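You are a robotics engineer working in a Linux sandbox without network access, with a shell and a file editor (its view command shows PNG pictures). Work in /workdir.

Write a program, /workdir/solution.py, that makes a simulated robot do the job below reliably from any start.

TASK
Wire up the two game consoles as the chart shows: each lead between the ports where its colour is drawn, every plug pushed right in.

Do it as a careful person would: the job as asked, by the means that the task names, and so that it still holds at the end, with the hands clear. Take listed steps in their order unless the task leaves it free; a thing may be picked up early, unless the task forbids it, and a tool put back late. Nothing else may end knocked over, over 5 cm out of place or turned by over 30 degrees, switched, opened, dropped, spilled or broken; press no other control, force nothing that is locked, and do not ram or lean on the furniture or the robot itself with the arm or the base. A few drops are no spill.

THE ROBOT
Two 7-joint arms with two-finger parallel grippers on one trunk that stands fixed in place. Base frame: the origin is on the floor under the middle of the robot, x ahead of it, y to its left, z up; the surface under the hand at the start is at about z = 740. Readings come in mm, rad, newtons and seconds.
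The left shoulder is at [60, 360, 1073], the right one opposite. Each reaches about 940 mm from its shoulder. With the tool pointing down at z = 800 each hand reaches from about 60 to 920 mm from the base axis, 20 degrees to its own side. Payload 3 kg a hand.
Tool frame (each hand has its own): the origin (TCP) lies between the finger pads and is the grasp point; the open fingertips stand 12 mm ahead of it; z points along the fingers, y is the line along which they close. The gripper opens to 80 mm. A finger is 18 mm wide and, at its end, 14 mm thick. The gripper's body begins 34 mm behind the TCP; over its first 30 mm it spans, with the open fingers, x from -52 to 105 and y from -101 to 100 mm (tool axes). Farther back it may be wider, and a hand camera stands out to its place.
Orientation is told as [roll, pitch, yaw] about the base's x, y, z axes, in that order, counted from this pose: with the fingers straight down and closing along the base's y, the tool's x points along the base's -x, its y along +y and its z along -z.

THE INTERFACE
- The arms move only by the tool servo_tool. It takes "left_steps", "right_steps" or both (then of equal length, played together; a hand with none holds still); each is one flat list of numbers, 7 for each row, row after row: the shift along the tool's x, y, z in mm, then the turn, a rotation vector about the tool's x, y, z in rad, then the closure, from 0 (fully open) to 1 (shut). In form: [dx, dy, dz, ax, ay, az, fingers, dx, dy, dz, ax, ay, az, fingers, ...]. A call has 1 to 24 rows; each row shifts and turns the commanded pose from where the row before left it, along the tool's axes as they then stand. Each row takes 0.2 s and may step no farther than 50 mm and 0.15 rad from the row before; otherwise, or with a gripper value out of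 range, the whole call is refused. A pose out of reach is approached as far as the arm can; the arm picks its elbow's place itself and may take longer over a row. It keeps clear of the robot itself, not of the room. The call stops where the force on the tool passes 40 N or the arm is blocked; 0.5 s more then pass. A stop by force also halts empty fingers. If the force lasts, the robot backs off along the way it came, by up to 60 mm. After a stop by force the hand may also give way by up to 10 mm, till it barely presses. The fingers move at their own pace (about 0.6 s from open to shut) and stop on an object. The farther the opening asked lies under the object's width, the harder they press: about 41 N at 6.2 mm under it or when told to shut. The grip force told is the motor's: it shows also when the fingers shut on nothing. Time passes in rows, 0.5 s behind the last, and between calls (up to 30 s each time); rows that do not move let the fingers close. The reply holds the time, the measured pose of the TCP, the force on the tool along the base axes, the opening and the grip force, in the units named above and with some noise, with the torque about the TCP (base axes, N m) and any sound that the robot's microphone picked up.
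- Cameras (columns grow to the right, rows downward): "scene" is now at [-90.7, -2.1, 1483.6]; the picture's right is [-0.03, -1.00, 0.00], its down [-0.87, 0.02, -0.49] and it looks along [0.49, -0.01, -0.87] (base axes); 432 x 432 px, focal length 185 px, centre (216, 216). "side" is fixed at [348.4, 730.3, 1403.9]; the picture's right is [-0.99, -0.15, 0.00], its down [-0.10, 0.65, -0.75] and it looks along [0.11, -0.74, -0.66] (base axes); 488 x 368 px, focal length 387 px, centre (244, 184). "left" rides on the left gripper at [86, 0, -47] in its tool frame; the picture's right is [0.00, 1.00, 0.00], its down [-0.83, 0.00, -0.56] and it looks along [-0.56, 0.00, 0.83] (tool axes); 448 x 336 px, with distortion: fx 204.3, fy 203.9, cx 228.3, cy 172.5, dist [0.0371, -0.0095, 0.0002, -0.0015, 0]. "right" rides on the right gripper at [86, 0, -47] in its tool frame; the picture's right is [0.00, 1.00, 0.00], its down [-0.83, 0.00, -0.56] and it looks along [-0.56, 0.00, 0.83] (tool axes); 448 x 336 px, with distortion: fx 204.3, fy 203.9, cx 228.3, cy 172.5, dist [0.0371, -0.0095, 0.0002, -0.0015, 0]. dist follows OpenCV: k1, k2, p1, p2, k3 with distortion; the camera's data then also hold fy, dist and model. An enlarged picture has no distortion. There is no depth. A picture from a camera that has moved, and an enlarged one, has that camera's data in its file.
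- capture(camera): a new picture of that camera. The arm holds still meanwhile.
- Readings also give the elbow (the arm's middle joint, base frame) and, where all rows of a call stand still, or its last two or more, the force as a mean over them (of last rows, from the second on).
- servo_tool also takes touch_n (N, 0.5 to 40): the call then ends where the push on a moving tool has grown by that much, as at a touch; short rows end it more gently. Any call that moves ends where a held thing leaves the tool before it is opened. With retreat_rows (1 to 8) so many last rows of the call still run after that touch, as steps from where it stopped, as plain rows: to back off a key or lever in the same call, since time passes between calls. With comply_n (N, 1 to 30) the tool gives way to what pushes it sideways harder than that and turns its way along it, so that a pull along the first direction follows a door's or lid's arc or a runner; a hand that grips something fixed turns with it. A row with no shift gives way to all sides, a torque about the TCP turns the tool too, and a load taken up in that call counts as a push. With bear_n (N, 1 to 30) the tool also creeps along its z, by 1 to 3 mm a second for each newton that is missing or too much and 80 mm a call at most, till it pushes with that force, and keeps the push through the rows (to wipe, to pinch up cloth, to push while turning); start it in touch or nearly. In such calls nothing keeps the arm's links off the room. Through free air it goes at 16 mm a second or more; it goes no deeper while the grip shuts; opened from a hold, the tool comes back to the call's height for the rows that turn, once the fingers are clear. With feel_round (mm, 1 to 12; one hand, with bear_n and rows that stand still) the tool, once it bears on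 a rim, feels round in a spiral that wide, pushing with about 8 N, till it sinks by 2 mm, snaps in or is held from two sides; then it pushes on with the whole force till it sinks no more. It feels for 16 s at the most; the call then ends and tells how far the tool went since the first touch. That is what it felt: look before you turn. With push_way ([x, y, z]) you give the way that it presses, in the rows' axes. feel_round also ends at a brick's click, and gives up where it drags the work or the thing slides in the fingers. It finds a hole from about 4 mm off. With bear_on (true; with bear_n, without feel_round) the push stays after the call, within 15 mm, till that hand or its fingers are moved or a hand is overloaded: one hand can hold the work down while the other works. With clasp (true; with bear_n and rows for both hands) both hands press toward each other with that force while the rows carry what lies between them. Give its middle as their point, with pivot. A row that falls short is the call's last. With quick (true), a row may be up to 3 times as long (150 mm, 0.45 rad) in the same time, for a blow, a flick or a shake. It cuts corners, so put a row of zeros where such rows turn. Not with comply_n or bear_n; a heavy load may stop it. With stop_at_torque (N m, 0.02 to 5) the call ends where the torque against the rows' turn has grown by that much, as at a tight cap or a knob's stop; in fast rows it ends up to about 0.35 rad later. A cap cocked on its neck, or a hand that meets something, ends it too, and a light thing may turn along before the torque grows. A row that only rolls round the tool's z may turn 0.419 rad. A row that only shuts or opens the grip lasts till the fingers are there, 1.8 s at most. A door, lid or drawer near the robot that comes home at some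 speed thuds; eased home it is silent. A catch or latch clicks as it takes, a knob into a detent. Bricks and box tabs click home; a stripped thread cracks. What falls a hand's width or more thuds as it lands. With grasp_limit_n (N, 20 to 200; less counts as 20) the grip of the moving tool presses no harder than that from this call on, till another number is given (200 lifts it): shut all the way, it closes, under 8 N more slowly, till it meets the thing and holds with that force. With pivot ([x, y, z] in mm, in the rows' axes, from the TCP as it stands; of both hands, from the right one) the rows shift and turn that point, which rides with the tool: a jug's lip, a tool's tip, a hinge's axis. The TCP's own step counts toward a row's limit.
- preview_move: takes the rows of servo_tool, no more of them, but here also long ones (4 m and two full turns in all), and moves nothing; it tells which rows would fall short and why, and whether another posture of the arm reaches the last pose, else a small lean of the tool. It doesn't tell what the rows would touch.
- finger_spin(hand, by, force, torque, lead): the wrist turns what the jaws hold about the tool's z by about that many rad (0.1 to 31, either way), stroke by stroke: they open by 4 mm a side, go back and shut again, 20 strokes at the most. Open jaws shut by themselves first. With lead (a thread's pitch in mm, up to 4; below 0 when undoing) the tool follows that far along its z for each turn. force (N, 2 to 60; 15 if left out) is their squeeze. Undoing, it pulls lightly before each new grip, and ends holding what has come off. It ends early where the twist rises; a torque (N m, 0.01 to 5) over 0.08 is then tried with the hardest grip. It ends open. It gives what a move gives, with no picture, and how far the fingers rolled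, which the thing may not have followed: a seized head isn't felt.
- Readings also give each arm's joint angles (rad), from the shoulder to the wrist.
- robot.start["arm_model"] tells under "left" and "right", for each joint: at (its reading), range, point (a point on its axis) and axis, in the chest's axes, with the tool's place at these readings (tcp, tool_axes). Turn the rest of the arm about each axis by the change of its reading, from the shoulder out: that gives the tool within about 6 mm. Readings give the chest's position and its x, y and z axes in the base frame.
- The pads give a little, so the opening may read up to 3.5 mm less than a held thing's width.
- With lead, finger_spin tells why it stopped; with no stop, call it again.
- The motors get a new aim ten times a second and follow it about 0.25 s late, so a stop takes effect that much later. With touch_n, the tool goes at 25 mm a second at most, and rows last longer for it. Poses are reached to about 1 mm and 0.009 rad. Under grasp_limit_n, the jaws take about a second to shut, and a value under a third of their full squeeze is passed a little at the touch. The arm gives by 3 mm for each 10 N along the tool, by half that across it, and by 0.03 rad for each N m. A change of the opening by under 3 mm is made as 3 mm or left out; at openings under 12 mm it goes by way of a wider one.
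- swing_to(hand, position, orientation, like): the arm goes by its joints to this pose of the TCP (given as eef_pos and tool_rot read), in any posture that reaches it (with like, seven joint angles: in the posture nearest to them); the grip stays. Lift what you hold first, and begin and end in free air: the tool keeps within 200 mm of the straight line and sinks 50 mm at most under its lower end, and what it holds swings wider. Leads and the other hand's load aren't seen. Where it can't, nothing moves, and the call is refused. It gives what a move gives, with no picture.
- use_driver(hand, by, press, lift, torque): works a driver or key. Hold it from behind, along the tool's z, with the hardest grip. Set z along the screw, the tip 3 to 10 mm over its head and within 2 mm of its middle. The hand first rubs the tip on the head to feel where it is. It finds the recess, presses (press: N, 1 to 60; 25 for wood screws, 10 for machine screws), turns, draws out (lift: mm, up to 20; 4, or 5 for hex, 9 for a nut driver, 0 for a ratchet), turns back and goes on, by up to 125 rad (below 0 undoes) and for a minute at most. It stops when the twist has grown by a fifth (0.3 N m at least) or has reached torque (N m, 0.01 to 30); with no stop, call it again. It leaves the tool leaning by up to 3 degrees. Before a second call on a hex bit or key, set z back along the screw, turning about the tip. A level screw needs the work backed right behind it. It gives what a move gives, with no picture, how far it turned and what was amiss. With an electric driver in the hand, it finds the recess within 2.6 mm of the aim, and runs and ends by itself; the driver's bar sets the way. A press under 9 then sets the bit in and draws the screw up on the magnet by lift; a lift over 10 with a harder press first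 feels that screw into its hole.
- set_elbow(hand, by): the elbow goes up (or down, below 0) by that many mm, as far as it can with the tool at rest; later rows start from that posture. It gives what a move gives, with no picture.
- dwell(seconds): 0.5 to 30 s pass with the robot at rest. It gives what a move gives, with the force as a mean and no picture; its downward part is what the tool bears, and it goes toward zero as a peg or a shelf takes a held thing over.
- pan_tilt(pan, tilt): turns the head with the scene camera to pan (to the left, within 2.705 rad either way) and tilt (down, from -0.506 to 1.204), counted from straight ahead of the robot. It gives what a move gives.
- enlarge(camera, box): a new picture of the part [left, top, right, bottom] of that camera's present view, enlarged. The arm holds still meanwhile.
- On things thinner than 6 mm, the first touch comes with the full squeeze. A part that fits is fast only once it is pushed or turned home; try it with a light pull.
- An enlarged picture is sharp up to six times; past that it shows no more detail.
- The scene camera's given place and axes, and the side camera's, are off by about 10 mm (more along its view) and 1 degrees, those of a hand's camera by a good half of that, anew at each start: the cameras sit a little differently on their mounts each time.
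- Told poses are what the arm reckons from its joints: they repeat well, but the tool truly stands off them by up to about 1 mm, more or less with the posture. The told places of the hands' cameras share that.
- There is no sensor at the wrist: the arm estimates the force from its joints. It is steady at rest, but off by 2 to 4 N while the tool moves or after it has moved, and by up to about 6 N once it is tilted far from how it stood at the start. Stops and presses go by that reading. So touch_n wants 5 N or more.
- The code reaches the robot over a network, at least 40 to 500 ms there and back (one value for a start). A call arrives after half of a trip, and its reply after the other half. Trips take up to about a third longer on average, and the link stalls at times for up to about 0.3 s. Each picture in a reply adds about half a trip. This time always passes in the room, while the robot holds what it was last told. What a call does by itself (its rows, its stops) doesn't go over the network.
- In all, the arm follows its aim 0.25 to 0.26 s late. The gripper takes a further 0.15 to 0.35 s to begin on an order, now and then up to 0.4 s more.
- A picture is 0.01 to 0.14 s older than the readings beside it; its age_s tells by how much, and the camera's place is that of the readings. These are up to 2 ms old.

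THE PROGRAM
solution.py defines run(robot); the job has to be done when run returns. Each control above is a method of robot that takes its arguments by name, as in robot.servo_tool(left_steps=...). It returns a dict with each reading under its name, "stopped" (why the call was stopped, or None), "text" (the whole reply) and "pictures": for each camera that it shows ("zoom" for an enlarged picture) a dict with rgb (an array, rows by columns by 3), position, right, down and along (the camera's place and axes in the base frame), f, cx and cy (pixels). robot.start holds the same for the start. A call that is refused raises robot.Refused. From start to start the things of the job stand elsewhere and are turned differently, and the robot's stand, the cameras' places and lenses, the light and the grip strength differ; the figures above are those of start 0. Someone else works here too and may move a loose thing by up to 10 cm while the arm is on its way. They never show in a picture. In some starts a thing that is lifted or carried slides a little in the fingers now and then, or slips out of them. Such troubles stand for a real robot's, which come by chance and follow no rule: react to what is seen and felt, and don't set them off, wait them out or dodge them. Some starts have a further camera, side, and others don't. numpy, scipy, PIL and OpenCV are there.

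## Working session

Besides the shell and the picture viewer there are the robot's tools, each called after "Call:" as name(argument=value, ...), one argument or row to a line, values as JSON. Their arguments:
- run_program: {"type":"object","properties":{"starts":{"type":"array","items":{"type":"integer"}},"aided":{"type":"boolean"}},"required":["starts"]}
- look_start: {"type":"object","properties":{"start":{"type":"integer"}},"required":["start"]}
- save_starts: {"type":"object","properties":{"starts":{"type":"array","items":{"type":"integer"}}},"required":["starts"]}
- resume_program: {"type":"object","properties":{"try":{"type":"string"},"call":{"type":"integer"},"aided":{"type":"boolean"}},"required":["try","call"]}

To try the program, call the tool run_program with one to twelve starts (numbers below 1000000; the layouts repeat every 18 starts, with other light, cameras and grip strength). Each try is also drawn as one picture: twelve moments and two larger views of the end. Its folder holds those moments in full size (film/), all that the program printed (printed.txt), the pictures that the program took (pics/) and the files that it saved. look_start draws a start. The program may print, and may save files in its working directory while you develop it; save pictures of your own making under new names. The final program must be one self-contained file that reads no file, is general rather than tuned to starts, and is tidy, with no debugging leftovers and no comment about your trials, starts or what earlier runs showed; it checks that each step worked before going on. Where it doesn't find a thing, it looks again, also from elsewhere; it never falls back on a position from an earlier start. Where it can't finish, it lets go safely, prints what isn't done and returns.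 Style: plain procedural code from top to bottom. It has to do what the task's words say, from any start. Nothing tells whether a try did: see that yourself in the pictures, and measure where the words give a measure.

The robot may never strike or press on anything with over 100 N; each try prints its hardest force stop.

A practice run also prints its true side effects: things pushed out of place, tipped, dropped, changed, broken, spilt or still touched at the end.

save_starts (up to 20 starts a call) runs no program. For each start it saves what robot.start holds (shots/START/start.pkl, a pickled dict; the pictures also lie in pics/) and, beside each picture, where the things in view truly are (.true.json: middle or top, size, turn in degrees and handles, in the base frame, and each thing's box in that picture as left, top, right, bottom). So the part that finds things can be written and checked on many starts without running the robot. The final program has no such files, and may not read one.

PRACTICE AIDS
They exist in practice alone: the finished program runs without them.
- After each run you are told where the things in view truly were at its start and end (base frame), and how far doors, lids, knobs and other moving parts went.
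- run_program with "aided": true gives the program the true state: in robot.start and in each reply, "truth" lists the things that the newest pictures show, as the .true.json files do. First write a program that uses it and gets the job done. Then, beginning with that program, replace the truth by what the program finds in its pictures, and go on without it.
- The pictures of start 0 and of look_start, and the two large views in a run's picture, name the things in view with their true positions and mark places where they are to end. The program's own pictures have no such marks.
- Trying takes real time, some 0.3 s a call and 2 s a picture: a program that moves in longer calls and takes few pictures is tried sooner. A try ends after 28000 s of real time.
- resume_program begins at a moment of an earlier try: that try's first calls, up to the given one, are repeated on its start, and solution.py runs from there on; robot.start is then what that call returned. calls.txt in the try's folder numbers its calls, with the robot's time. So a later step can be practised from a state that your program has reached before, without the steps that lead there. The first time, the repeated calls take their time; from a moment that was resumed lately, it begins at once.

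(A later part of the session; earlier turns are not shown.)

```bash
cd /workdir && cat src/d_pics.py src/e_calib.py src/f_dev.py
```

```text
# ---------------------------------------------------------------- pictures

def project(view, points):
    local = place(inv(view["pose"]), points)
    return local[..., :2] / np.maximum(local[..., 2:], 1.0) * view["f"] + view["centre"]


def sample(image, pixels):
    flat = np.asarray(pixels, np.float32).reshape(-1, 2)
    padded = np.vstack([flat, np.zeros((-len(flat) % 1024, 2), np.float32)]).reshape(-1, 1024, 2)
    values = cv2.remap(image, padded, None, cv2.INTER_LINEAR, borderMode=cv2.BORDER_REPLICATE)
    return values.reshape(-1, *image.shape[2:])[:len(flat)].reshape(pixels.shape[:-1] + image.shape[2:])


def in_view(view, pixels):
    return ((pixels > 2) & (pixels < np.array(view["rgb"].shape[1::-1]) - 3)).all(-1)


def make_view(picture, pose=None):
    """A picture with its colour cast taken out, and its camera."""
    if pose is None:
        pose = np.eye(4)
        pose[:3] = np.transpose([picture[key] for key in ("right", "down", "along", "position")])
    rgb = picture["rgb"].astype(np.float32) + 1
    tint = rgb / rgb.mean(2, keepdims=True)
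    plain = (np.ptp(tint, axis=2) < 0.3) & (rgb.mean(2) > 40)
    if plain.any():
        rgb /= np.median(tint[plain], axis=0)
    return {"pose": pose, "f": picture["f"], "centre": np.array([picture["cx"], picture["cy"]]) - 0.5,
            "rgb": rgb, "light": np.log(rgb.mean(2) + 10)}


def enlarge(robot, camera, view, points):
    """An undistorted picture that just holds the points, or the whole view without any."""
    size = np.array(view["rgb"].shape[1::-1], float)
    middle, half = size / 2, size / 2
    if points is not None:
        pixels = project(view, points)
        half = size / 2 * np.clip((np.ptp(pixels, axis=0) / size).max() * 1.08, 1 / 6, 1)
        middle = np.clip((pixels.min(0) + pixels.max(0)) / 2, half, size - half)
    box = [float(value) for value in (*(middle - half), *(middle + half))]
    return robot.enlarge(camera=camera, box=box)["pictures"]["zoom"]


def look(arm, points=None):
    pose = tool(arm) @ arm["mount"]
    return make_view(enlarge(arm["robot"], arm["side"], dict(arm["lens"], pose=pose), points), pose)


def outward_normals(view, points, along, outward):
    """Pixels of points on an edge, and the edge's normals in the picture."""
    pixels = project(view, points)
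    normals = unit(project(view, points + 0.1 * along) - pixels)[:, ::-1] * [1, -1]
    sides = ((project(view, points + 0.1 * outward) - pixels) * normals).sum(1, keepdims=True)
    return pixels, normals * np.sign(sides)


def change_of(inner, outer):
    """The rise from one set of samples to another, or for colour samples how far they differ."""
    return norm(outer - inner, axis=-1) if inner.ndim == 3 else outer - inner


def find_edges(image, pixels, normals, reach):
    """Where the image rises most steeply along each normal, and by how much."""
    steps = span(max(reach, 1.5) + 1.5, 0.5)
    line = pixels[:, None] + steps[:, None] * normals[:, None]
    beside = (normals[:, ::-1] * [1, -1])[:, None]
    profile = np.mean([sample(image, line + k * beside) for k in (-1, 0, 1)], axis=0)
    rise = change_of(profile[:, :-4], profile[:, 4:])
    best = rise[:, 1:-1].argmax(1) + 1
    before, peak, after = (rise[np.arange(len(best)), best + k] for k in (-1, 0, 1))
    fine = np.clip(0.5 * (before - after) / np.minimum(before - 2 * peak + after, -1e-6), -1, 1)
    return pixels + (steps[2:-2][best] + 0.5 * fine)[:, None] * normals, peak


def edge_errors(view, points, edges, normals):
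    return ((project(view, points) - edges) * normals).sum(1)


def seen_from(view, pose):
    return dict(view, pose=inv(pose) @ view["pose"])


def contrasts(view, image, pose, outline, changes, gap):
    """For each small change of a pose, how much the image rises across each outline point."""
    points, _, outward = outline
    turns = Rotation.from_euler("xyz", changes[:, 3:]).as_matrix()
    inner, outer = (sample(image, project(seen_from(view, pose), (points + k * outward) @ turns.transpose(0, 2, 1)
                                          + changes[:, None, :3])) for k in (-gap, gap))
    return change_of(inner, outer)


def fit_outline(view, image, pose, start, outline_at, slack, reaches, least_rise):
    """Change a pose, beginning with the change start, so that its outline lies on edges.

    slack is the likely error of each of the pose's six values. Gives the fitted pose
    and the share of the outline that the picture bears out.
    """
    scale = view["f"] / norm(pose[:3, 3] - view["pose"][:3, 3])
    grain = max(0.12 * scale, 0.4)
    slack = np.array(slack, float)
    change = np.array(start, float)
    for reach in reaches:
        points, along, outward = outline_at(pose @ frame(*change))
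        pixels, normals = outward_normals(seen_from(view, pose @ frame(*change)), points, along, outward)
        edges, rise = find_edges(image, pixels, normals, reach * scale)
        good = in_view(view, pixels) & (rise > least_rise)

        def errors(change):
            return edge_errors(seen_from(view, pose @ frame(*change)), points, edges, normals) / grain

        for _ in range(4):
            error = errors(change)
            slopes = np.transpose([errors(change + 0.01 * step) - error for step in np.diag(slack)]) / 0.01
            weighted = slopes.T * (good * 8 / len(points) / (1 + (error * grain / (0.4 * reach * scale)) ** 2))
            pull = weighted @ error + change / np.maximum(slack, 1e-9)
            change -= slack * np.linalg.solve(weighted @ slopes + np.eye(6), pull * (slack > 0))
    return pose @ frame(*change), np.mean(good & (abs(errors(change)) < 2.5))


def colour_share(rgb, colour):
    """How much of a lead's colour each pixel has, from 0 to 1."""
    wanted = np.array(LEADS[colour][2], np.float32)
    wanted = wanted / wanted.mean() - 1
    mean = rgb.mean(-1, keepdims=True)
    tint = (rgb - mean) / (mean + 8)
    along = tint @ wanted / (wanted @ wanted)
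    across = norm(tint - along[..., None] * wanted, axis=-1) / norm(wanted)
    return np.clip((along - 2 * across) / 0.5, 0, 1)


# ---------------------------------------------------------------- hand cameras

def pad_borders(opening):
    """Points, directions and outward sides of the borders between dark pads and light fingers."""
    borders = []
    for side in (1, -1):
        borders += [[(9, side * (opening / 2 + 9.4), z), (0, 0, 1), (0, side, 0)] for z in np.linspace(-3, 9, 14)]
        borders += [[(x, side * (opening / 2 + 8.0), -4.8), (1, 0, 0), (0, side, 0)] for x in np.linspace(-7, 7.5, 14)]
    return np.array(borders, float).transpose(1, 0, 2)


def finger_view(arm, mount, points):
    view = make_view(enlarge(arm["robot"], arm["side"], dict(arm["lens"], pose=mount), points), mount)
    return view, pad_borders(float(read(arm, "gripper_width")))


def calibrate(arm):
    """Find how the camera really sits on the hand from what it sees of the fingers."""
    told = arm["mount"]
    set_opening(arm, 80)
    view, (points, _, outward) = finger_view(arm, told, None)
    shifts = grid(span(16, 1), span(16, 1), span(34, 2))
    shifted = points[::2] - (shifts @ told[:3, :3].T)[:, None]
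    light, dark = (sample(view["light"], project(view, shifted + k * outward[::2])) for k in (1.5, -1.5))
    contrast = np.minimum(light - dark, 1).reshape(len(shifts), 4, -1).mean(2)
    change = np.r_[shifts[(contrast.min(1) + contrast.mean(1)).argmax()], 0, 0, 0]

    around = grid([-12, 12], [-12, 12], [-8, 14])
    shots = [finger_view(arm, told @ frame(*change), around + [0, y, 0]) for y in (47, -47)]
    set_opening(arm, 20)
    shots.append(finger_view(arm, told @ frame(*change), around * [1, 2.3, 1]))
    set_opening(arm, 80)

    for reach in (3, 1.5, 0.6, 0.3):
        seen = []
        for view, (points, along, outward) in shots:
            view["pose"] = told @ frame(*change)
            pixels, normals = outward_normals(view, points, along, outward)
            edges, rise = find_edges(view["rgb"].mean(2), pixels, normals, reach * view["f"] / 100)
            good = in_view(view, pixels) & (rise > 8)
            seen.append((view, points[good], edges[good], normals[good]))

        def errors(change):
            mount = told @ frame(*change)
            return np.concatenate([edge_errors(dict(view, pose=mount), *rest) for view, *rest in seen]
                                  + [10 * change[3:]])

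        fit = least_squares(errors, change, loss="soft_l1", f_scale=0.5, x_scale=[1, 1, 1, 0.01, 0.01, 0.01])
        change = fit.x
    note("calib", arm["side"], change * [1, 1, 1, 100, 100, 100], len(fit.fun), np.median(abs(fit.fun)))
    if len(fit.fun) < 80 or np.median(abs(fit.fun)) > 1.0:
        raise Trouble(f"the {arm['side']} camera does not show the fingers clearly")
    arm["mount"] = told @ frame(*change)


def new_arm(robot, side):
    arm = {"robot": robot, "side": side, "reading": robot.start, "opening": 80.0,
           "lens": make_view(robot.start["pictures"][side])}
    arm["mount"] = inv(tool(arm)) @ arm["lens"]["pose"]
    return arm


# ---------------------------------------------------------------- devices and chart

def find_switch(view):
    """The foot of the switch: a long dark front right behind bare table."""
    xs, ys = np.arange(380, 900, 2.0), np.arange(-360, 300, 2.0)
    light = sample(view["light"], project(view, grid(xs, ys, [TABLE]))).reshape(len(xs), len(ys))
    pattern = np.zeros((21, 125), np.float32)
    pattern[:10], pattern[11:] = 1 / 1250, -1 / 1250
    score = cv2.matchTemplate(light, pattern, cv2.TM_CCORR)
    row, column = np.unravel_index(score.argmax(), score.shape)
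    note("switch", xs[row + 10], ys[column + 62], score.max())
    if score.max() < 0.5:
        raise Trouble("the video switch was not found")
    return xs[row + 10], ys[column + 62]


def lay_out(x, y):
    """The devices at their rough places beside the switch, and all their ports from left to right."""
    devices, ports = [], []
    for name, offset, size, sockets in DEVICES:
        device = {"name": name, "size": np.array(size, float), "pose": frame(x, y + offset, TABLE), "ports": []}
        for label, beside in sockets:
            device["ports"].append({"name": f"{name} {label}", "device": device, "beside": beside, "filled": False,
                                    "kind": {"AUDIO": "jack", "LINK": "link"}.get(label, "video")})
        devices.append(device)
        ports += device["ports"]
    return devices, ports


def port_pose(port):
    return port["device"]["pose"] @ frame(0, port["beside"], PORT_HEIGHT)


def socket_outline(kind):
    wide, high = SOCKETS[kind]
    if kind == "jack":
        angles = np.linspace(0, 2 * np.pi, 24, endpoint=False)
        outward = np.c_[0 * angles, np.cos(angles), np.sin(angles)]
        points = wide * outward
    else:
        points = np.vstack([grid([0], np.linspace(-0.8, 0.8, 8) * wide, [-high, high]),
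                            grid([0], [-wide, wide], np.linspace(-0.55, 0.55, 6) * high)])
        outward = np.sign(points) * (abs(points) == [1, wide, high])
    return points, np.cross([1, 0, 0], outward), outward


def find_front(view, device):
    """Put a device's front on the dark line along its foot."""
    changes = grid(span(45, 1), [0], [0], [0], [0], span(0.4, 0.01))
    points = grid([0], np.linspace(-0.3, 0.3, 24) * device["size"][1], [0])
    outline = points, 0 * points + [0, 1, 0], 0 * points + [-1, 0, 0]
    score = np.clip(contrasts(view, view["light"], device["pose"], outline, changes, 1.2), 0, 0.5).mean(1)
    pose, share = fit_outline(view, view["light"], device["pose"], changes[score.argmax()], lambda _: outline,
                              [30, 0, 0, 0, 0, 0.3], (1.5, 1), 0.1)
    pose = pose @ frame(-UNDERCUT)
    note("front", device["name"], pose[:2, 3], heading(pose), score.max(), share)
    if score.max() < 0.2 or share < 0.5:
        raise Trouble(f"the front of the {device['name']} was not found")
    return pose


def find_ports(view, front, ports, reach):
    """Shift a device's front till the outlines of its empty ports lie on dark holes in light rims."""
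    changes = grid([0], span(reach, 0.5), span(3, 0.4), [0], [0], [0])
    score = 0
    for port in ports:
        points, along, outward = socket_outline(port["kind"])
        rise = contrasts(view, view["light"], front @ frame(0, port["beside"], PORT_HEIGHT),
                         (points - 0.4 * outward, along, outward), changes, 0.8)
        score += np.clip(rise, -0.3, 0.3).mean(1) / len(ports)
    _, beside, above = changes[score.argmax(), :3]
    rival = score[abs(changes[:, 1] - beside) > 12].max()
    note("ports", ports[0]["name"], beside, above, score.max(), rival)
    if score.max() < max(0.08, 1.3 * rival):
        raise Trouble(f"the {ports[0]['name']} port was not found")
    sight = place(inv(front), view["pose"][:3, 3]) - [0, beside, PORT_HEIGHT]
    return front @ frame(*(np.array([0, beside, above]) - sight * above / sight[2]))


def fit_port(view, port):
    """A port's pose, from close by."""
    pose, outline = port_pose(port), socket_outline(port["kind"])
    changes = grid([0], span(5, 0.25), span(4, 0.25), [0], [0], [0])
    score = np.clip(contrasts(view, view["light"], pose, outline, changes, 0.35), -0.3, 0.5).mean(1)
    pose, share = fit_outline(view, view["light"], pose, changes[score.argmax()], lambda _: outline,
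                              [0, 3, 3, 0, 0, 0], (0.4, 0.3), 0.08)
    note("port", port["name"], (inv(port_pose(port)) @ pose)[:3, 3], pose[:3, 3], score.max(), share)
    if share < 0.6:
        raise Trouble(f"the {port['name']} port is not where it was")
    return pose


def read_chart(view, x, y):
    """The colours drawn at the ten ports, from left to right."""
    ys, zs = np.arange(y + 560, y - 260, -1.0), np.arange(1150, 850, -1.0)
    pixels = project(view, grid([x + 300], ys, zs))
    rgb = (sample(view["rgb"], pixels) * in_view(view, pixels)[:, None]).reshape(len(ys), len(zs), 3)
    legs = []
    for colour in (colour for colour in LEADS if colour != "white"):
        mask = (colour_share(rgb, colour) > 0.6).astype(np.uint8)
        mask = cv2.morphologyEx(mask, cv2.MORPH_OPEN, np.ones((5, 18), np.uint8))
        count, labels, stats, _ = cv2.connectedComponentsWithStats(mask)
        if count < 3:
            raise Trouble(f"the chart's {colour} lead was not made out")
        for label in 1 + np.argsort(-stats[1:, cv2.CC_STAT_AREA])[:2]:
            across, down = np.nonzero(labels == label)
            legs.append((across[down < down.min() + 20].mean(), colour))
    legs.sort()
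    places = [across for across, _ in legs]
    misfit, slots = min((np.polyfit(CHART_SLOTS[list(slots)], places, 2, full=True)[1][0], slots)
                        for slots in itertools.combinations(range(10), 8))
    colours = ["white"] * 10
    for slot, (_, colour) in zip(slots, legs):
        colours[slot] = colour
    note("chart", colours, misfit)
    if misfit > 60:
        raise Trouble("the chart was not made out")
    return colours
```

```bash
cd /workdir && cat src/g_plug.py src/h_plan.py
```

```text
# ---------------------------------------------------------------- plugs

def plug_body(colour):
    """Points on a plug's body whose hull is its shape."""
    kind, size, _ = LEADS[colour]
    length, width, thickness = np.array(size) - 0.2
    angles = np.linspace(0, 2 * np.pi, 48, endpoint=False)
    if kind == "jack":
        return np.vstack([np.c_[0 * angles + x, width / 2 * np.cos(angles), width / 2 * np.sin(angles)]
                          for x in (-0.3, 0.3 - length)])
    radius = 2.0
    ball = radius * unit(grid(*[np.arange(-2.5, 3)] * 3))
    ball = np.vstack([ball, radius * unit(grid(*[[-1, 0, 1]] * 3))])
    corners = grid([-radius, radius - length], [radius - width / 2, width / 2 - radius],
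                   [radius - thickness / 2, thickness / 2 - radius])
    return (corners[:, None] + ball).reshape(-1, 3)


def plug_outline(view, colour, pose, hand=None):
    """The outline of a plug's body as the camera sees it, less what its cord and a hand's pads hide."""
    body, local = plug_body(colour), seen_from(view, pose)
    length = LEADS[colour][1][0]
    pixels = project(local, body).astype(np.float32)
    hull = cv2.convexHull(pixels, returnPoints=False).ravel()
    hull = np.r_[hull, hull[0]]
    way = np.r_[0, np.cumsum(norm(np.diff(pixels[hull], axis=0), axis=1))]
    marks = (np.arange(100) + 0.5) * way[-1] / 100
    points = np.transpose([np.interp(marks, way, body[hull, axis]) for axis in range(3)])
    along = unit(np.diff(body[hull], axis=0)[np.searchsorted(way, marks) - 1])
    outward = unit(np.cross(along, points - local["pose"][:3, 3]))
    outward *= np.sign(((points - [-length / 2, 0, 0]) * outward).sum(1, keepdims=True))
    shown = (points[:, 0] > 4 - length) | (abs(points[:, 1]) > 4.2) | (points[:, 2] > 3)
    if hand is not None:
        x, y, z = place(inv(hand) @ pose, points).T
        shown &= (abs(x) > 9.7) | (z > 12.7) | (abs(y) < LEADS[colour][1][1] / 2 - 1)
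    return points[shown], along[shown], outward[shown]


def plug_contrast(view, colour):
    """An image that rises from a plug of this colour to what is round it."""
    rgb = view["rgb"]
    if colour == "white":
        return 1.5 * np.log(rgb + 10)
    wanted = np.array(LEADS[colour][2], np.float32)
    strength = rgb @ unit(wanted - wanted.mean())
    return -strength / max(np.percentile(strength, 99), 20).astype(np.float32)


def fit_plug(view, colour, pose, changes, slack, hand=None):
    """Search round a guessed pose for a plug, fit it, and tell how well its outline is borne out."""
    image = plug_contrast(view, colour)
    outline = plug_outline(view, colour, pose, hand)
    score = np.clip(contrasts(view, image, pose, outline, changes, 0.7), 0, 0.2).mean(1)
    score -= 0.008 * norm(changes / np.maximum(slack, 1e-9), axis=1)
    return fit_outline(view, image, pose, changes[score.argmax()],
                       lambda pose: plug_outline(view, colour, pose, hand), slack, (1.2, 0.7, 0.4), 0.04)


def loose_plugs(view, colour, devices):
    """Rough poses of the plugs of one colour that lie before the devices, the clearest first."""
    _, (length, width, thickness), _ = LEADS[colour]
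    front = max(device["pose"][0, 3] for device in devices)
    xs, ys = np.arange(front - 400, front + 40), view["pose"][1, 3] + span(350, 1)
    floor = grid(xs, ys, [TABLE + 0.7 * thickness])
    pixels = project(view, floor)
    rgb = sample(view["rgb"], pixels).reshape(len(xs), len(ys), 3)
    if colour == "white":
        level = np.clip(rgb.min(2) * 0.8, 0, 255).astype(np.uint8)
        share = np.clip((level / (cv2.medianBlur(level, 51) + 1.0) - 1.01) / 0.07, 0, 1)
    else:
        share = colour_share(rgb, colour)
    free = in_view(view, pixels) & (distances(floor, devices) > 3) & (floor[:, 0] < front)
    share = (share * free.reshape(share.shape)).astype(np.float32)

    yaws, scores = span(np.pi, np.pi / 24)[1:], []
    for yaw in yaws:
        x, y, _ = place(frame(yaw=-yaw), grid(span(36, 1), span(36, 1), [0])).T
        body = (abs(x) < length / 2 - 1) & (abs(y) < width / 2 - 1)
        cord = (x < -length / 2 - 3) & (x > -length / 2 - 18) & (abs(y) < 2.5)
        around = ((abs(x) < length / 2 + 11) & (abs(y) < width / 2 + 7)
                  & ((abs(y) > width / 2 + 2) | (x > length / 2 + 4) | (x < -length / 2 - 4) & (abs(y) > 6)))
        pattern = 0.8 * body / body.sum() + 0.2 * cord / cord.sum() - around / around.sum()
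        scores.append(cv2.filter2D(share, -1, pattern.reshape(73, 73).astype(np.float32)))
    best, turn = np.max(scores, axis=0), np.argmax(scores, axis=0)
    plugs = []
    while best.max() > 0.55 and len(plugs) < 4:
        row, column = np.unravel_index(best.argmax(), best.shape)
        plugs.append(frame(xs[row], ys[column], TABLE + thickness / 2, yaw=yaws[turn[row, column]]) @ frame(length / 2))
        note("loose", colour, plugs[-1][:2, 3], heading(plugs[-1]), best.max())
        for x, y, _ in place(plugs[-1], [[-length / 2, 0, 0], [-length - 8, 0, 0]]):
            cv2.circle(best, (round(y - ys[0]), round(x - xs[0])), 17, 0, -1)
    return plugs


# ---------------------------------------------------------------- keeping clear

def distances(points, devices):
    """How far each point is outside the nearest device."""
    gaps = [(abs(place(inv(device["pose"]), points) - device["size"] * [0.5, 0, 0.5]) - device["size"] / 2).max(-1)
            for device in devices]
    return np.min(gaps, axis=0)


def hand_shape(opening):
    """Points on the fingers, the hand with its fittings and the wrist, in the tool frame."""
    parts = [grid([-9, 9], [-opening / 2 - thick, opening / 2 + thick], [z]) for z, thick in ((12, 14), (-10, 20), (-34, 26))]
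    for z in np.linspace(-34, -100, 7):
        half = np.interp(z, [-100, -68, -34], [31, 26, 15.5])
        parts.append(grid([-half, half], np.linspace(-101, 101, 21), [z]))
    parts.append(grid([-51.5, -35, 80, 105], [-21, 0, 21], np.linspace(-44.5, -100, 6)))
    radius, angle, z = grid([60, 100, 145], np.linspace(0, 2 * np.pi, 32), [-155, -215]).T
    return np.vstack(parts + [np.c_[radius * np.cos(angle), radius * np.sin(angle), z]])


def clearance(poses, opening, devices):
    shape = hand_shape(opening)
    return distances(np.vstack([place(pose, shape) for pose in poses]), devices).min()


def travel(arm, goal, devices, step=40):
    """Move to a pose, if need be by way of the open table before the devices."""
    start = tool(arm)
    wanted = min(10, clearance([start, goal], arm["opening"], devices)) - 1
    front = min(device["pose"][0, 3] for device in devices)
    for limit in (np.inf, front - 55, front - 85, front - 120):
        path = [frame(min(0, limit - pose[0, 3])) @ pose for pose in (start, goal)] + [goal]
        passed = [blend(a, b, share) for a, b in zip([start] + path, path) for share in np.linspace(0, 1, 16)]
        if clearance(passed, arm["opening"], devices) >= wanted:
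            return move(arm, *(path if limit < np.inf else [goal]), step=step)
    raise Trouble(f"the {arm['side']} hand has no clear way")


def grip_pose(plug, colour, tilt, back, twist=0.0):
    """The tool pose that takes a plug with the fingertips just above what it lies on."""
    x, y, z = place(plug, [-back, 0, 0])
    z += 12 * np.cos(tilt) + 9 * np.sin(tilt) + 1.6 - LEADS[colour][1][2] / 2
    return hand_frame(x, y, z, tilt, heading(plug) + twist)


def suits_port(held, port, devices):
    """Whether the hand stays clear while it pushes a plug home, even if the device slides back."""
    seated, width = port_pose(port) @ inv(held), LEADS[port["colour"]][1][1]
    slide = max(device["pose"][0, 3] for device in devices) - port["device"]["pose"][0, 3] + 4
    others = [device for device in devices if device is not port["device"]]
    return (clearance([seated], width + 10, [port["device"]]) > 1
            and clearance([seated, frame(slide) @ seated], width + 10, others) > 3)


def plan_grips(plug, port, devices):
    """Grips that keep clear of the devices, best first. One that doesn't suit the port serves to shift the plug."""
    colour, grips = port["colour"], []
    for tilt, back in GRIPS:
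        held = inv(grip_pose(np.eye(4), colour, tilt, back))
        suits = suits_port(held, port, devices)
        for twist in span(0.48, 0.12):
            pose = grip_pose(plug, colour, tilt, back, twist)
            opening = LEADS[colour][1][1] / np.cos(twist) + 18 * abs(np.tan(twist)) + 11
            if clearance([pose, frame(z=HOVER) @ pose], opening, devices) > 4:
                grips.append({"pose": pose, "held": held, "opening": opening, "tilt": tilt,
                              "cost": 10 * (not suits) + tilt + 1.5 * abs(twist)})
    return sorted(grips, key=lambda grip: grip["cost"])
```

```bash
cd /workdir && cat src/i_work.py src/z_run.py src/dev.py build.sh
```

```text
# ---------------------------------------------------------------- the steps of the job

def survey(arm, device, devices):
    """Look at a device's front and bring its pose up to date; give the view."""
    x, y = device["pose"][:2, 3]
    half = device["size"][1] / 2 + 15
    empty = [port for port in device["ports"] if not port["filled"]]
    for back, beside, height in ((115, 0, 160), (135, 30, 130), (110, -30, 140)):
        travel(arm, hand_frame(x - back, y + beside, TABLE + height, 0.15), devices)
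        view = look(arm, grid([x - 45, x + 35], [y - half, y + half], [TABLE, TABLE + 45]))
        try:
            front = find_front(view, device)
            device["pose"] = find_ports(view, front, empty, 45) if empty else front
            return view
        except Trouble:
            continue
    raise Trouble(f"the {device['name']} was not made out")


def plug_in_port(view, port):
    """The pose of the plug that is in a port, or None if there is none."""
    changes = grid(np.arange(-12, 5.0), span(14, 1), [0], [0], [0], span(0.08, 0.08))
    plug, share = fit_plug(view, port["colour"], port_pose(port), changes, [6, 8, 0, 0, 0, 0.05])
    note("in port", port["name"], (inv(port_pose(port)) @ plug)[:3, 3], share)
    return plug if share > 0.5 else None


def choose_plug(arm, port, devices):
    """Look over the table, and give the rough pose of the loose plug that belongs to a port."""
    x, y = port_pose(port)[:2, 3]
    mate = port["mate"]
    for back, beside in ((130, 0), (150, 0.4 * (port_pose(mate)[1, 3] - y)), (190, 0)):
        travel(arm, hand_frame(x - back, y + beside, TABLE + 210, -0.25), devices)
        plugs = [plug for plug in loose_plugs(look(arm), port["colour"], devices)
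                 if all(norm(plug[:2, 3] - spot) > 8 for spot in port["false spots"])]
        if plugs and mate["filled"]:
            return plugs[0]
        if plugs:
            return (max if y > port_pose(mate)[1, 3] else min)(plugs[:2], key=lambda plug: plug[1, 3])
    raise Trouble(f"no loose {port['colour']} plug was found")


def pick_up(arm, port, devices):
    """Take the plug for a port off the table; give its pose in the hand."""
    colour = port["colour"]
    length, width, _ = LEADS[colour][1]
    plug = choose_plug(arm, port, devices)
    grip = next((grip for grip in plan_grips(plug, port, devices)[:40]
                 if in_reach(arm, frame(z=HOVER) @ grip["pose"], grip["pose"])), None)
    if grip is None:
        raise Trouble(f"the {colour} plug lies where it cannot be taken")
    arm["opening"] = grip["opening"]
    travel(arm, frame(z=HOVER) @ grip["pose"], devices)

    view = look(arm, place(plug, grid([-length - 14, 14], [-30, 30], [-6, 6])))
    changes = grid(span(8, 1), span(7, 1), [0], [0], [0], span(0.2, 0.05))
    rough = plug
    plug, share = fit_plug(view, colour, rough, changes, [5, 5, 0, 0, 0, 0.15])
    note("hover", colour, plug[:2, 3], heading(plug), (inv(rough) @ plug)[:2, 3], share)
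    if share < 0.5:
        port["false spots"].append(rough[:2, 3])
        raise Trouble(f"the {colour} plug is not where it seemed to be")
    grip = next((again for again in plan_grips(plug, port, devices) if again["tilt"] == grip["tilt"]), grip)
    note("grip", grip["tilt"], grip["cost"], grip["opening"])

    arm["opening"] = grip["opening"]
    move(arm, frame(z=HOVER) @ grip["pose"], frame(z=18) @ grip["pose"], step=15)
    servo(arm, rows_between(arm, tool(arm), grip["pose"], 2) + still_rows(arm, 1), touch_n=10)
    short = tool(arm)[2, 3] - grip["pose"][2, 3]
    if short > 5:
        raise Trouble(f"something is in the fingers' way at the {colour} plug")
    set_opening(arm, 0)
    note("closed", read(arm, "gripper_width"), read(arm, "grip_force"), short, read(arm, "force"))
    if abs(read(arm, "gripper_width") - width + 0.8) > 1.8:
        raise Trouble(f"the fingers did not close on the {colour} plug")
    held = inv(frame(z=short) @ grip["pose"]) @ grip["pose"] @ grip["held"]
    move(arm, frame(z=HOVER) @ tool(arm), step=12)
    return held


def check_hold(arm, colour):
    if abs(read(arm, "gripper_width") - LEADS[colour][1][1] + 0.8) > 2:
        raise Trouble(f"the {colour} plug slipped out of the fingers")


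def put_down(arm):
    """Lower what the fingers hold till it is on the table, and let go of it."""
    pose = tool(arm)
    tips = place(pose, grid([-9, 9], [-10, 10], [12]))[:, 2].min()
    if read(arm, "gripper_width") > 5:
        servo(arm, rows_between(arm, pose, frame(z=TABLE + 2.5 - tips) @ pose, 3), touch_n=8)
    set_opening(arm, max(read(arm, "gripper_width") + 10, 24))


def withdraw(arm):
    """Draw the open fingers back along themselves till they are above all plugs."""
    pose = tool(arm)
    rise = TABLE + PORT_HEIGHT + 45 - pose[2, 3]
    if rise > 0:
        move(arm, pose @ frame(z=rise / pose[2, 2]), step=15)


def sight(arm, port, held):
    """From just before a port, measure it and the plug in the hand; give both poses."""
    colour = port["colour"]
    check_hold(arm, colour)
    body = place(tool(arm) @ held, grid([-36, 2], [-14, 14], [-9, 9]))
    view = look(arm, np.vstack([body, place(port_pose(port), grid([0], [-13, 13], [-7, 8]))]))
    changes = grid(span(8, 1), span(0.5, 0.5), span(5, 0.5), [0], span(0.24, 0.06), [0])
    plug, share = fit_plug(view, colour, tool(arm) @ held, changes, [2, 0.7, 2, 0, 0.05, 0.02], tool(arm))
    slip = inv(tool(arm) @ held) @ plug
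    note("held", colour, slip[:3, 3], Rotation.from_matrix(slip[:3, :3]).as_euler("xyz") * 100, share)
    if share < 0.5:
        raise Trouble(f"the {colour} plug is not held as it should be")
    return fit_port(view, port), inv(tool(arm)) @ plug


def push_home(arm, socket, held, tip):
    """Line the plug up with the port and push till it snaps in; tell whether it did."""
    way = socket[:3, 0]
    move(arm, socket @ frame(-tip - 9) @ inv(held), step=5)
    for gap in (6.5, 4.5, 3, 1.5):
        goal = socket @ frame(-tip - gap) @ inv(held)
        ahead = frame(*(way * ((goal - tool(arm))[:3, 3] @ way))) @ tool(arm)
        move(arm, blend(ahead, goal, 0.6), step=5)
    rest = read(arm, "force")
    note("lined", (inv(socket) @ tool(arm) @ held)[:3, 3], rest, read(arm, "joint angles"))
    stride, snapped = 4.5, False
    while True:
        rows = rows_between(arm, tool(arm), frame(*(stride * way)) @ tool(arm), 0.75)
        ran = servo(arm, rows + still_rows(arm, 2))
        force = (rest - read(arm, "force")) @ way
        depth = (inv(socket) @ tool(arm) @ held)[0, 3]
        snapped = "snap" in arm["reading"]["text"]
        note("  push", (inv(socket) @ tool(arm) @ held)[:3, 3], force, read(arm, "force") - rest)
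        if snapped or not ran or force > 31 or depth > 36:
            break
        stride = 1.5
    if force > 4:
        servo(arm, rows_between(arm, tool(arm), frame(*(-0.16 * (force - 3) * way)) @ tool(arm), 1) + still_rows(arm, 1))
    note("  eased", (inv(socket) @ tool(arm) @ held)[:3, 3], read(arm, "force") - rest)
    return snapped


def connect(arm, port, devices):
    """Fetch a port's plug and push it in."""
    colour = port["colour"]
    survey(arm, port["device"], devices)
    held = pick_up(arm, port, devices)
    if not suits_port(held, port, devices):
        spot = port_pose(port) @ frame(-45, 0, HOVER + LEADS[colour][1][2] / 2 - PORT_HEIGHT)
        travel(arm, spot @ inv(held), devices, step=20)
        raise Trouble(f"the {colour} plug has to be taken anew")
    low = 12 if tool(arm)[0, 2] > 0.25 else 4
    before = port_pose(port) @ frame(-28, 0, -low) @ inv(held)
    travel(arm, frame(z=low + 18) @ before, devices, step=20)
    move(arm, before, step=10)
    socket, held = sight(arm, port, held)
    if not push_home(arm, socket, held, TIPS[port["kind"]]):
        servo(arm, rows_between(arm, tool(arm), frame(*(-30 * socket[:3, 0])) @ tool(arm), 4))
        raise Trouble(f"the {colour} plug did not go into the {port['name']} port")
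    set_opening(arm, LEADS[colour][1][1] + 10)
    withdraw(arm)
    port["filled"] = True
    plug_in_port(survey(arm, port["device"], devices), port)


def let_go(arm):
    if arm["opening"] == 0:
        put_down(arm)
    withdraw(arm)


def arm_for(arms, y):
    """The arm on the side of y, with the other one out of its way."""
    arm, other = (arms["left"], arms["right"]) if y > 0 else (arms["right"], arms["left"])
    if other["busy"]:
        park(other)
    arm["busy"], other["busy"] = True, False
    return arm


def run(robot):
    arms = {side: new_arm(robot, side) for side in ("left", "right")}
    for arm in arms.values():
        park(arm)
        arm["busy"] = False
        calibrate(arm)
    move(arms["left"], hand_frame(430, -20, 1050))
    x, y = find_switch(look(arms["left"]))
    park(arms["left"])
    robot.pan_tilt(pan=0.0, tilt=0.6)
    scene = make_view(robot.capture(camera="scene")["pictures"]["scene"])
    colours = read_chart(make_view(enlarge(robot, "scene", scene, grid([x + 300], [y - 200, y + 500], [850, 1150]))), x, y)
    devices, ports = lay_out(x, y)
    for port, colour in zip(ports, colours):
        port.update({"colour": colour, "false spots": []})
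    for port in ports:
        port["mate"] = next(other for other in ports if other is not port and other["colour"] == port["colour"])
    for device in devices[::-1]:
        survey(arm_for(arms, device["pose"][1, 3]), device, devices)
    for colour in LEADS:
        for port in [port for port in ports if port["colour"] == colour]:
            for attempt in range(3):
                arm = arm_for(arms, port_pose(port)[1, 3])
                note("=====", port["name"], colour, arm["side"], attempt)
                try:
                    connect(arm, port, devices)
                    break
                except Trouble as trouble:
                    note("TROUBLE", trouble)
                    let_go(arm)
    for arm in arms.values():
        park(arm)
    print([port["name"] for port in ports if not port["filled"]])


# ================= development harness
import pickle as _pickle, traceback as _tb
np.set_printoptions(precision=2, suppress=True, linewidth=220)
_REC = []
_LOG = []
_T = [0]
def note(*a):
    s = ' '.join((f'{x:.2f}' if isinstance(x, (float, np.floating)) else str(x)) for x in a)
    s = f'[{len(_REC)}] ' + s
    if _LOG: _LOG[0].write(s + '\n'); _LOG[0].flush()
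    else: print(s)
class _Rec:
    def __init__(s, robot):
        s.robot, s.start, s.Refused = robot, robot.start, robot.Refused
    def __getattr__(s, name):
        def call(**kw):
            try: r = getattr(s.robot, name)(**kw)
            except s.Refused as e:
                _REC.append((name, kw, str(e))); note('REFUSED', name, e); raise
            _REC.append((name, kw, r)); _T[0] = r.get("clock", _T[0])
            if r.get('stopped'): note('STOPPED', name, r['stopped'])
            for l in r['text'].split('\n'):
                if l.startswith('heard'): note(l)
            return r
        return call
_FITS = []
_fit_plug = fit_plug
def fit_plug(view, colour, pose, changes, slack, hand=None, **kw):
    out = _fit_plug(view, colour, pose, changes, slack, hand, **kw)
    _FITS.append(dict(call=len(_REC), cam=view['pose'], colour=colour, pose=pose, changes=changes, slack=slack, hand=hand, out=out, kw=kw))
    return out
_run = run
def run(robot):
    _LOG.append(open('log.txt', 'w'))
    try: _run(_Rec(robot))
    except Exception: note(_tb.format_exc()); print(_tb.format_exc()[-600:])
    _pickle.dump((robot.start, _REC), open('rec.pkl', 'wb')); _pickle.dump(_FITS, open('fits.pkl', 'wb'))
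#!/bin/bash
cd /workdir
if [ "$1" = final ]; then cat src/[a-z]_*.py | grep -v '^ *note(' > solution.py; else cat src/[a-z]_*.py src/dev.py > solution.py; fi
python3 -m py_compile solution.py
```

Call:
run_program(
  starts=[4,0,9,16],
  aided=true,
)

```text
start 4: the program ran to its end; ended at 512 s after 350 calls; force stops 0; side effects: none; picture: runs/014_start4/film.png
truly, at the start (base frame, mm): yellow lead middle [482.0, 241.0, 742.0]; yellow plug middle [637.0, 424.0, 746.0], turned -95.0 degrees; yellow plug middle [605.0, 35.0, 746.0], turned -95.0 degrees; green lead middle [499.0, 324.0, 743.0]; green plug middle [597.0, 330.0, 745.0], turned -117.0 degrees; green plug middle [552.0, 241.0, 745.0], turned -117.0 degrees; blue lead middle [562.0, 129.0, 743.0]; blue plug middle [644.0, 180.0, 746.0], turned -88.0 degrees; blue plug middle [648.0, 87.0, 746.0], turned -88.0 degrees; red lead middle [455.0, -189.0, 741.0]; red plug middle [625.0, -37.0, 746.0], turned -100.0 degrees; red plug middle [561.0, -390.0, 746.0], turned -100.0 degrees; white lead middle [562.0, -137.0, 743.0]; white plug middle [656.0, -101.0, 746.0], turned -103.0 degrees; white plug middle [632.0, -209.0, 746.0], turned -103.0 degrees; small monitor middle [822.0, -220.0, 841.0], turned -90.0 degrees
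truly, at the end (base frame, mm): yellow lead middle [562.0, 240.0, 750.0]; yellow plug middle [708.0, 430.0, 774.0], turned -89.0 degrees; yellow plug middle [707.0, 44.0, 774.0], turned -92.0 degrees; green lead middle [626.0, 310.0, 762.0]; green plug middle [709.0, 360.0, 774.0], turned -90.0 degrees; green plug middle [709.0, 259.0, 774.0], turned -89.0 degrees; blue lead middle [626.0, 147.0, 762.0]; blue plug middle [709.0, 190.0, 774.0], turned -91.0 degrees; blue plug middle [708.0, 101.0, 774.0], turned -92.0 degrees; red lead middle [568.0, -192.0, 750.0]; red plug middle [706.0, -16.0, 774.0], turned -92.0 degrees; red plug middle [713.0, -380.0, 773.0], turned -90.0 degrees; white lead middle [620.0, -130.0, 761.0]; white plug middle [702.0, -73.0, 774.0], turned -91.0 degrees; white plug middle [705.0, -189.0, 774.0], turned -90.0 degrees; speaker middle [791.0, -380.0, 826.0], turned -90.0 degrees
[]

start 0: the program ran to its end; ended at 576 s after 417 calls; force stops 1, the hardest at 40 N; side effects: none; picture: runs/014_start0/film.png
truly, at the start (base frame, mm): yellow lead middle [243.0, 192.0, 733.0]; yellow plug middle [399.0, 376.0, 746.0], turned -95.0 degrees; yellow plug middle [367.0, -13.0, 746.0], turned -95.0 degrees; green lead middle [278.0, 246.0, 743.0]; green plug middle [366.0, 290.0, 745.0], turned -94.0 degrees; green plug middle [359.0, 190.0, 745.0], turned -94.0 degrees; blue lead middle [363.0, 139.0, 743.0]; blue plug middle [462.0, 142.0, 746.0], turned -122.0 degrees; blue plug middle [413.0, 63.0, 746.0], turned -122.0 degrees; red lead middle [283.0, -124.0, 743.0]; red plug middle [466.0, 12.0, 746.0], turned -106.0 degrees; red plug middle [369.0, -335.0, 746.0], turned -106.0 degrees; white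 lead middle [372.0, -186.0, 743.0]; white plug middle [468.0, -153.0, 746.0], turned -104.0 degrees; white plug middle [442.0, -261.0, 746.0], turned -104.0 degrees; cream console middle [610.0, 175.0, 790.0], turned -90.0 degrees
truly, at the end (base frame, mm): yellow lead middle [367.0, 187.0, 748.0]; yellow plug middle [508.0, 381.0, 773.0], turned -89.0 degrees; yellow plug middle [510.0, -10.0, 773.0], turned -91.0 degrees; green lead middle [425.0, 265.0, 761.0]; green plug middle [507.0, 312.0, 774.0], turned -92.0 degrees; green plug middle [508.0, 209.0, 774.0], turned -88.0 degrees; blue lead middle [428.0, 85.0, 762.0]; blue plug middle [509.0, 139.0, 774.0], turned -90.0 degrees; blue plug middle [510.0, 47.0, 773.0], turned -90.0 degrees; red lead middle [371.0, -250.0, 751.0]; red plug middle [512.0, -70.0, 774.0], turned -90.0 degrees; red plug middle [509.0, -439.0, 774.0], turned -85.0 degrees; white lead middle [420.0, -180.0, 762.0]; white plug middle [509.0, -127.0, 774.0], turned -90.0 degrees; white plug middle [499.0, -239.0, 774.0], turned -90.0 degrees; speaker middle [588.0, -433.0, 826.0], turned -86.0 degrees
['grey console VIDEO']

start 9: the program ran to its end; ended at 529 s after 355 calls; force stops 0; side effects: none; picture: runs/014_start9/film.png
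truly, at the start (base frame, mm): yellow lead middle [289.0, 213.0, 742.0]; yellow plug middle [451.0, 391.0, 746.0], turned -94.0 degrees; yellow plug middle [407.0, 4.0, 746.0], turned -97.0 degrees; green lead middle [286.0, 262.0, 745.0]; green plug middle [369.0, 317.0, 745.0], turned -85.0 degrees; green plug middle [371.0, 217.0, 745.0], turned -86.0 degrees; blue lead middle [331.0, 118.0, 743.0]; blue plug middle [410.0, 172.0, 746.0], turned -85.0 degrees; blue plug middle [419.0, 79.0, 746.0], turned -85.0 degrees; red lead middle [281.0, -247.0, 742.0]; red plug middle [396.0, -50.0, 746.0], turned -82.0 degrees; red plug middle [443.0, -407.0, 746.0], turned -82.0 degrees; white lead middle [374.0, -150.0, 743.0]; white plug middle [475.0, -142.0, 746.0], turned -119.0 degrees; white plug middle [421.0, -240.0, 746.0], turned -119.0 degrees; small monitor middle [597.0, -268.0, 841.0], turned -91.0 degrees
truly, at the end (base frame, mm): yellow lead middle [358.0, 193.0, 750.0]; yellow plug middle [489.0, 387.0, 774.0], turned -90.0 degrees; yellow plug middle [509.0, -9.0, 774.0], turned -91.0 degrees; green lead middle [417.0, 259.0, 762.0]; green plug middle [490.0, 316.0, 773.0], turned -89.0 degrees; green plug middle [509.0, 210.0, 774.0], turned -90.0 degrees; blue lead middle [426.0, 93.0, 762.0]; blue plug middle [509.0, 140.0, 774.0], turned -90.0 degrees; blue plug middle [509.0, 47.0, 773.0], turned -90.0 degrees; red lead middle [343.0, -243.0, 746.0]; red plug middle [512.0, -70.0, 774.0], turned -90.0 degrees; red plug middle [460.0, -425.0, 746.0], turned -97.0 degrees; white lead middle [393.0, -191.0, 751.0]; white plug middle [466.0, -128.0, 746.0], turned -88.0 degrees; white plug middle [487.0, -242.0, 773.0], turned -88.0 degrees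; speaker middle [580.0, -443.0, 826.0], turned -97.0 degrees
['switch OUT', 'speaker AUDIO']

start 16: the program ran to its end; ended at 517 s after 352 calls; force stops 0; side effects: none; picture: runs/014_start16/film.png
truly, at the start (base frame, mm): yellow lead middle [503.0, 189.0, 742.0]; yellow plug middle [634.0, 394.0, 746.0], turned -86.0 degrees; yellow plug middle [651.0, 4.0, 746.0], turned -85.0 degrees; green lead middle [511.0, 223.0, 743.0]; green plug middle [551.0, 314.0, 745.0], turned -54.0 degrees; green plug middle [608.0, 232.0, 745.0], turned -53.0 degrees; blue lead middle [491.0, 63.0, 746.0]; blue plug middle [575.0, 110.0, 746.0], turned -89.0 degrees; blue plug middle [574.0, 17.0, 746.0], turned -91.0 degrees; red lead middle [479.0, -208.0, 742.0]; red plug middle [649.0, -56.0, 746.0], turned -100.0 degrees; red plug middle [586.0, -410.0, 746.0], turned -100.0 degrees; white lead middle [536.0, -209.0, 743.0]; white plug middle [600.0, -130.0, 746.0], turned -72.0 degrees; white plug middle [634.0, -235.0, 746.0], turned -72.0 degrees; small monitor middle [825.0, -268.0, 841.0], turned -90.0 degrees
truly, at the end (base frame, mm): yellow lead middle [566.0, 189.0, 750.0]; yellow plug middle [707.0, 386.0, 774.0], turned -91.0 degrees; yellow plug middle [709.0, -9.0, 774.0], turned -91.0 degrees; green lead middle [625.0, 263.0, 762.0]; green plug middle [704.0, 316.0, 774.0], turned -91.0 degrees; green plug middle [710.0, 210.0, 774.0], turned -90.0 degrees; blue lead middle [626.0, 94.0, 761.0]; blue plug middle [709.0, 140.0, 773.0], turned -91.0 degrees; blue plug middle [709.0, 47.0, 773.0], turned -91.0 degrees; red lead middle [568.0, -236.0, 750.0]; red plug middle [712.0, -70.0, 774.0], turned -90.0 degrees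; red plug middle [710.0, -426.0, 773.0], turned -94.0 degrees; white lead middle [625.0, -181.0, 762.0]; white plug middle [709.0, -126.0, 773.0], turned -90.0 degrees; white plug middle [708.0, -237.0, 774.0], turned -91.0 degrees; speaker middle [788.0, -431.0, 826.0], turned -94.0 degrees
[]
```

```bash
cd /workdir; for s in 0 9; do echo == $s; grep -E '=====|TROUBLE|STOPPED|REFUSED|Traceback|in port' runs/014_start$s/log.txt | cut -c1-200; done
```

```text
== 0
[33] ===== grey console LINK green left 0
[65] in port grey console LINK [1.36 0.35 0.  ] 1.00
[65] ===== cream console LINK green left 0
[97] STOPPED servo_tool stopped in row 2 (left hand): the force on the tool passed its limit at 40 N (the readings are from after the stop); the commanded pose is now the measured one
[98] TROUBLE the green plug did not go into the cream console LINK port
[101] ===== cream console LINK green left 1
[133] in port cream console LINK [-0.08  0.14  0.  ] 0.87
[133] ===== cream console VIDEO blue left 0
[164] in port cream console VIDEO [0.06 0.04 0.  ] 0.97
[164] ===== switch IN 1 blue left 0
[196] in port switch IN 1 [1.  0.1 0. ] 0.98
[197] ===== switch OUT white right 0
[227] in port switch OUT [ 0.67 -0.28  0.  ] 0.66
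[227] ===== monitor VIDEO white right 0
[257] in port monitor VIDEO [-0.15  1.2   0.  ] 0.93
[259] ===== grey console VIDEO yellow left 0
[299] TROUBLE the left hand did not get where it was sent
[299] ===== grey console VIDEO yellow left 1
[305] TROUBLE the grey console was not made out
[305] ===== grey console VIDEO yellow left 2
[311] TROUBLE the grey console was not made out
[312] ===== switch IN 2 yellow right 0
[344] in port switch IN 2 [0.42 0.87 0.  ] 1.00
[344] ===== switch AUDIO red right 0
[379] in port switch AUDIO [-1.02  0.59  0.  ] 1.00
[379] ===== speaker AUDIO red right 0
[414] in port speaker AUDIO [0.17 1.34 0.  ] 1.00
== 9
[33] ===== grey console LINK green left 0
[64] in port grey console LINK [1.43 0.64 0.  ] 1.00
[64] ===== cream console LINK green left 0
[95] in port cream console LINK [0.54 0.65 0.  ] 0.90
[95] ===== cream console VIDEO blue left 0
[126] in port cream console VIDEO [ 0.92 -0.31  0.  ] 0.99
[126] ===== switch IN 1 blue left 0
[158] in port switch IN 1 [-1.1 -0.1  0. ] 0.93
[159] ===== switch OUT white right 0
[171] TROUBLE the white plug has to be taken anew
[174] ===== switch OUT white right 1
[186] TROUBLE the white plug has to be taken anew
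[189] ===== switch OUT white right 2
[201] TROUBLE the white plug has to be taken anew
[204] ===== monitor VIDEO white right 0
[234] in port monitor VIDEO [0.3  0.48 0.  ] 1.00
[236] ===== grey console VIDEO yellow left 0
[268] in port grey console VIDEO [-1.07  1.16  0.  ] 1.00
[269] ===== switch IN 2 yellow right 0
[300] in port switch IN 2 [-0.34  0.19  0.  ] 1.00
[300] ===== switch AUDIO red right 0
[333] in port switch AUDIO [-1.34 -0.36  0.  ] 1.00
[333] ===== speaker AUDIO red right 0
[345] TROUBLE the red plug has to be taken anew
[346] STOPPED servo_tool stopped in row 15 (right hand): the force on the tool changed by as much as was asked; the commanded pose now lies on the row's line, as far along as the tool got
[348] ===== speaker AUDIO red right 1
[349] TROUBLE the right hand did not get where it was sent
[349] ===== speaker AUDIO red right 2
[352] TROUBLE the right hand did not get where it was sent
```

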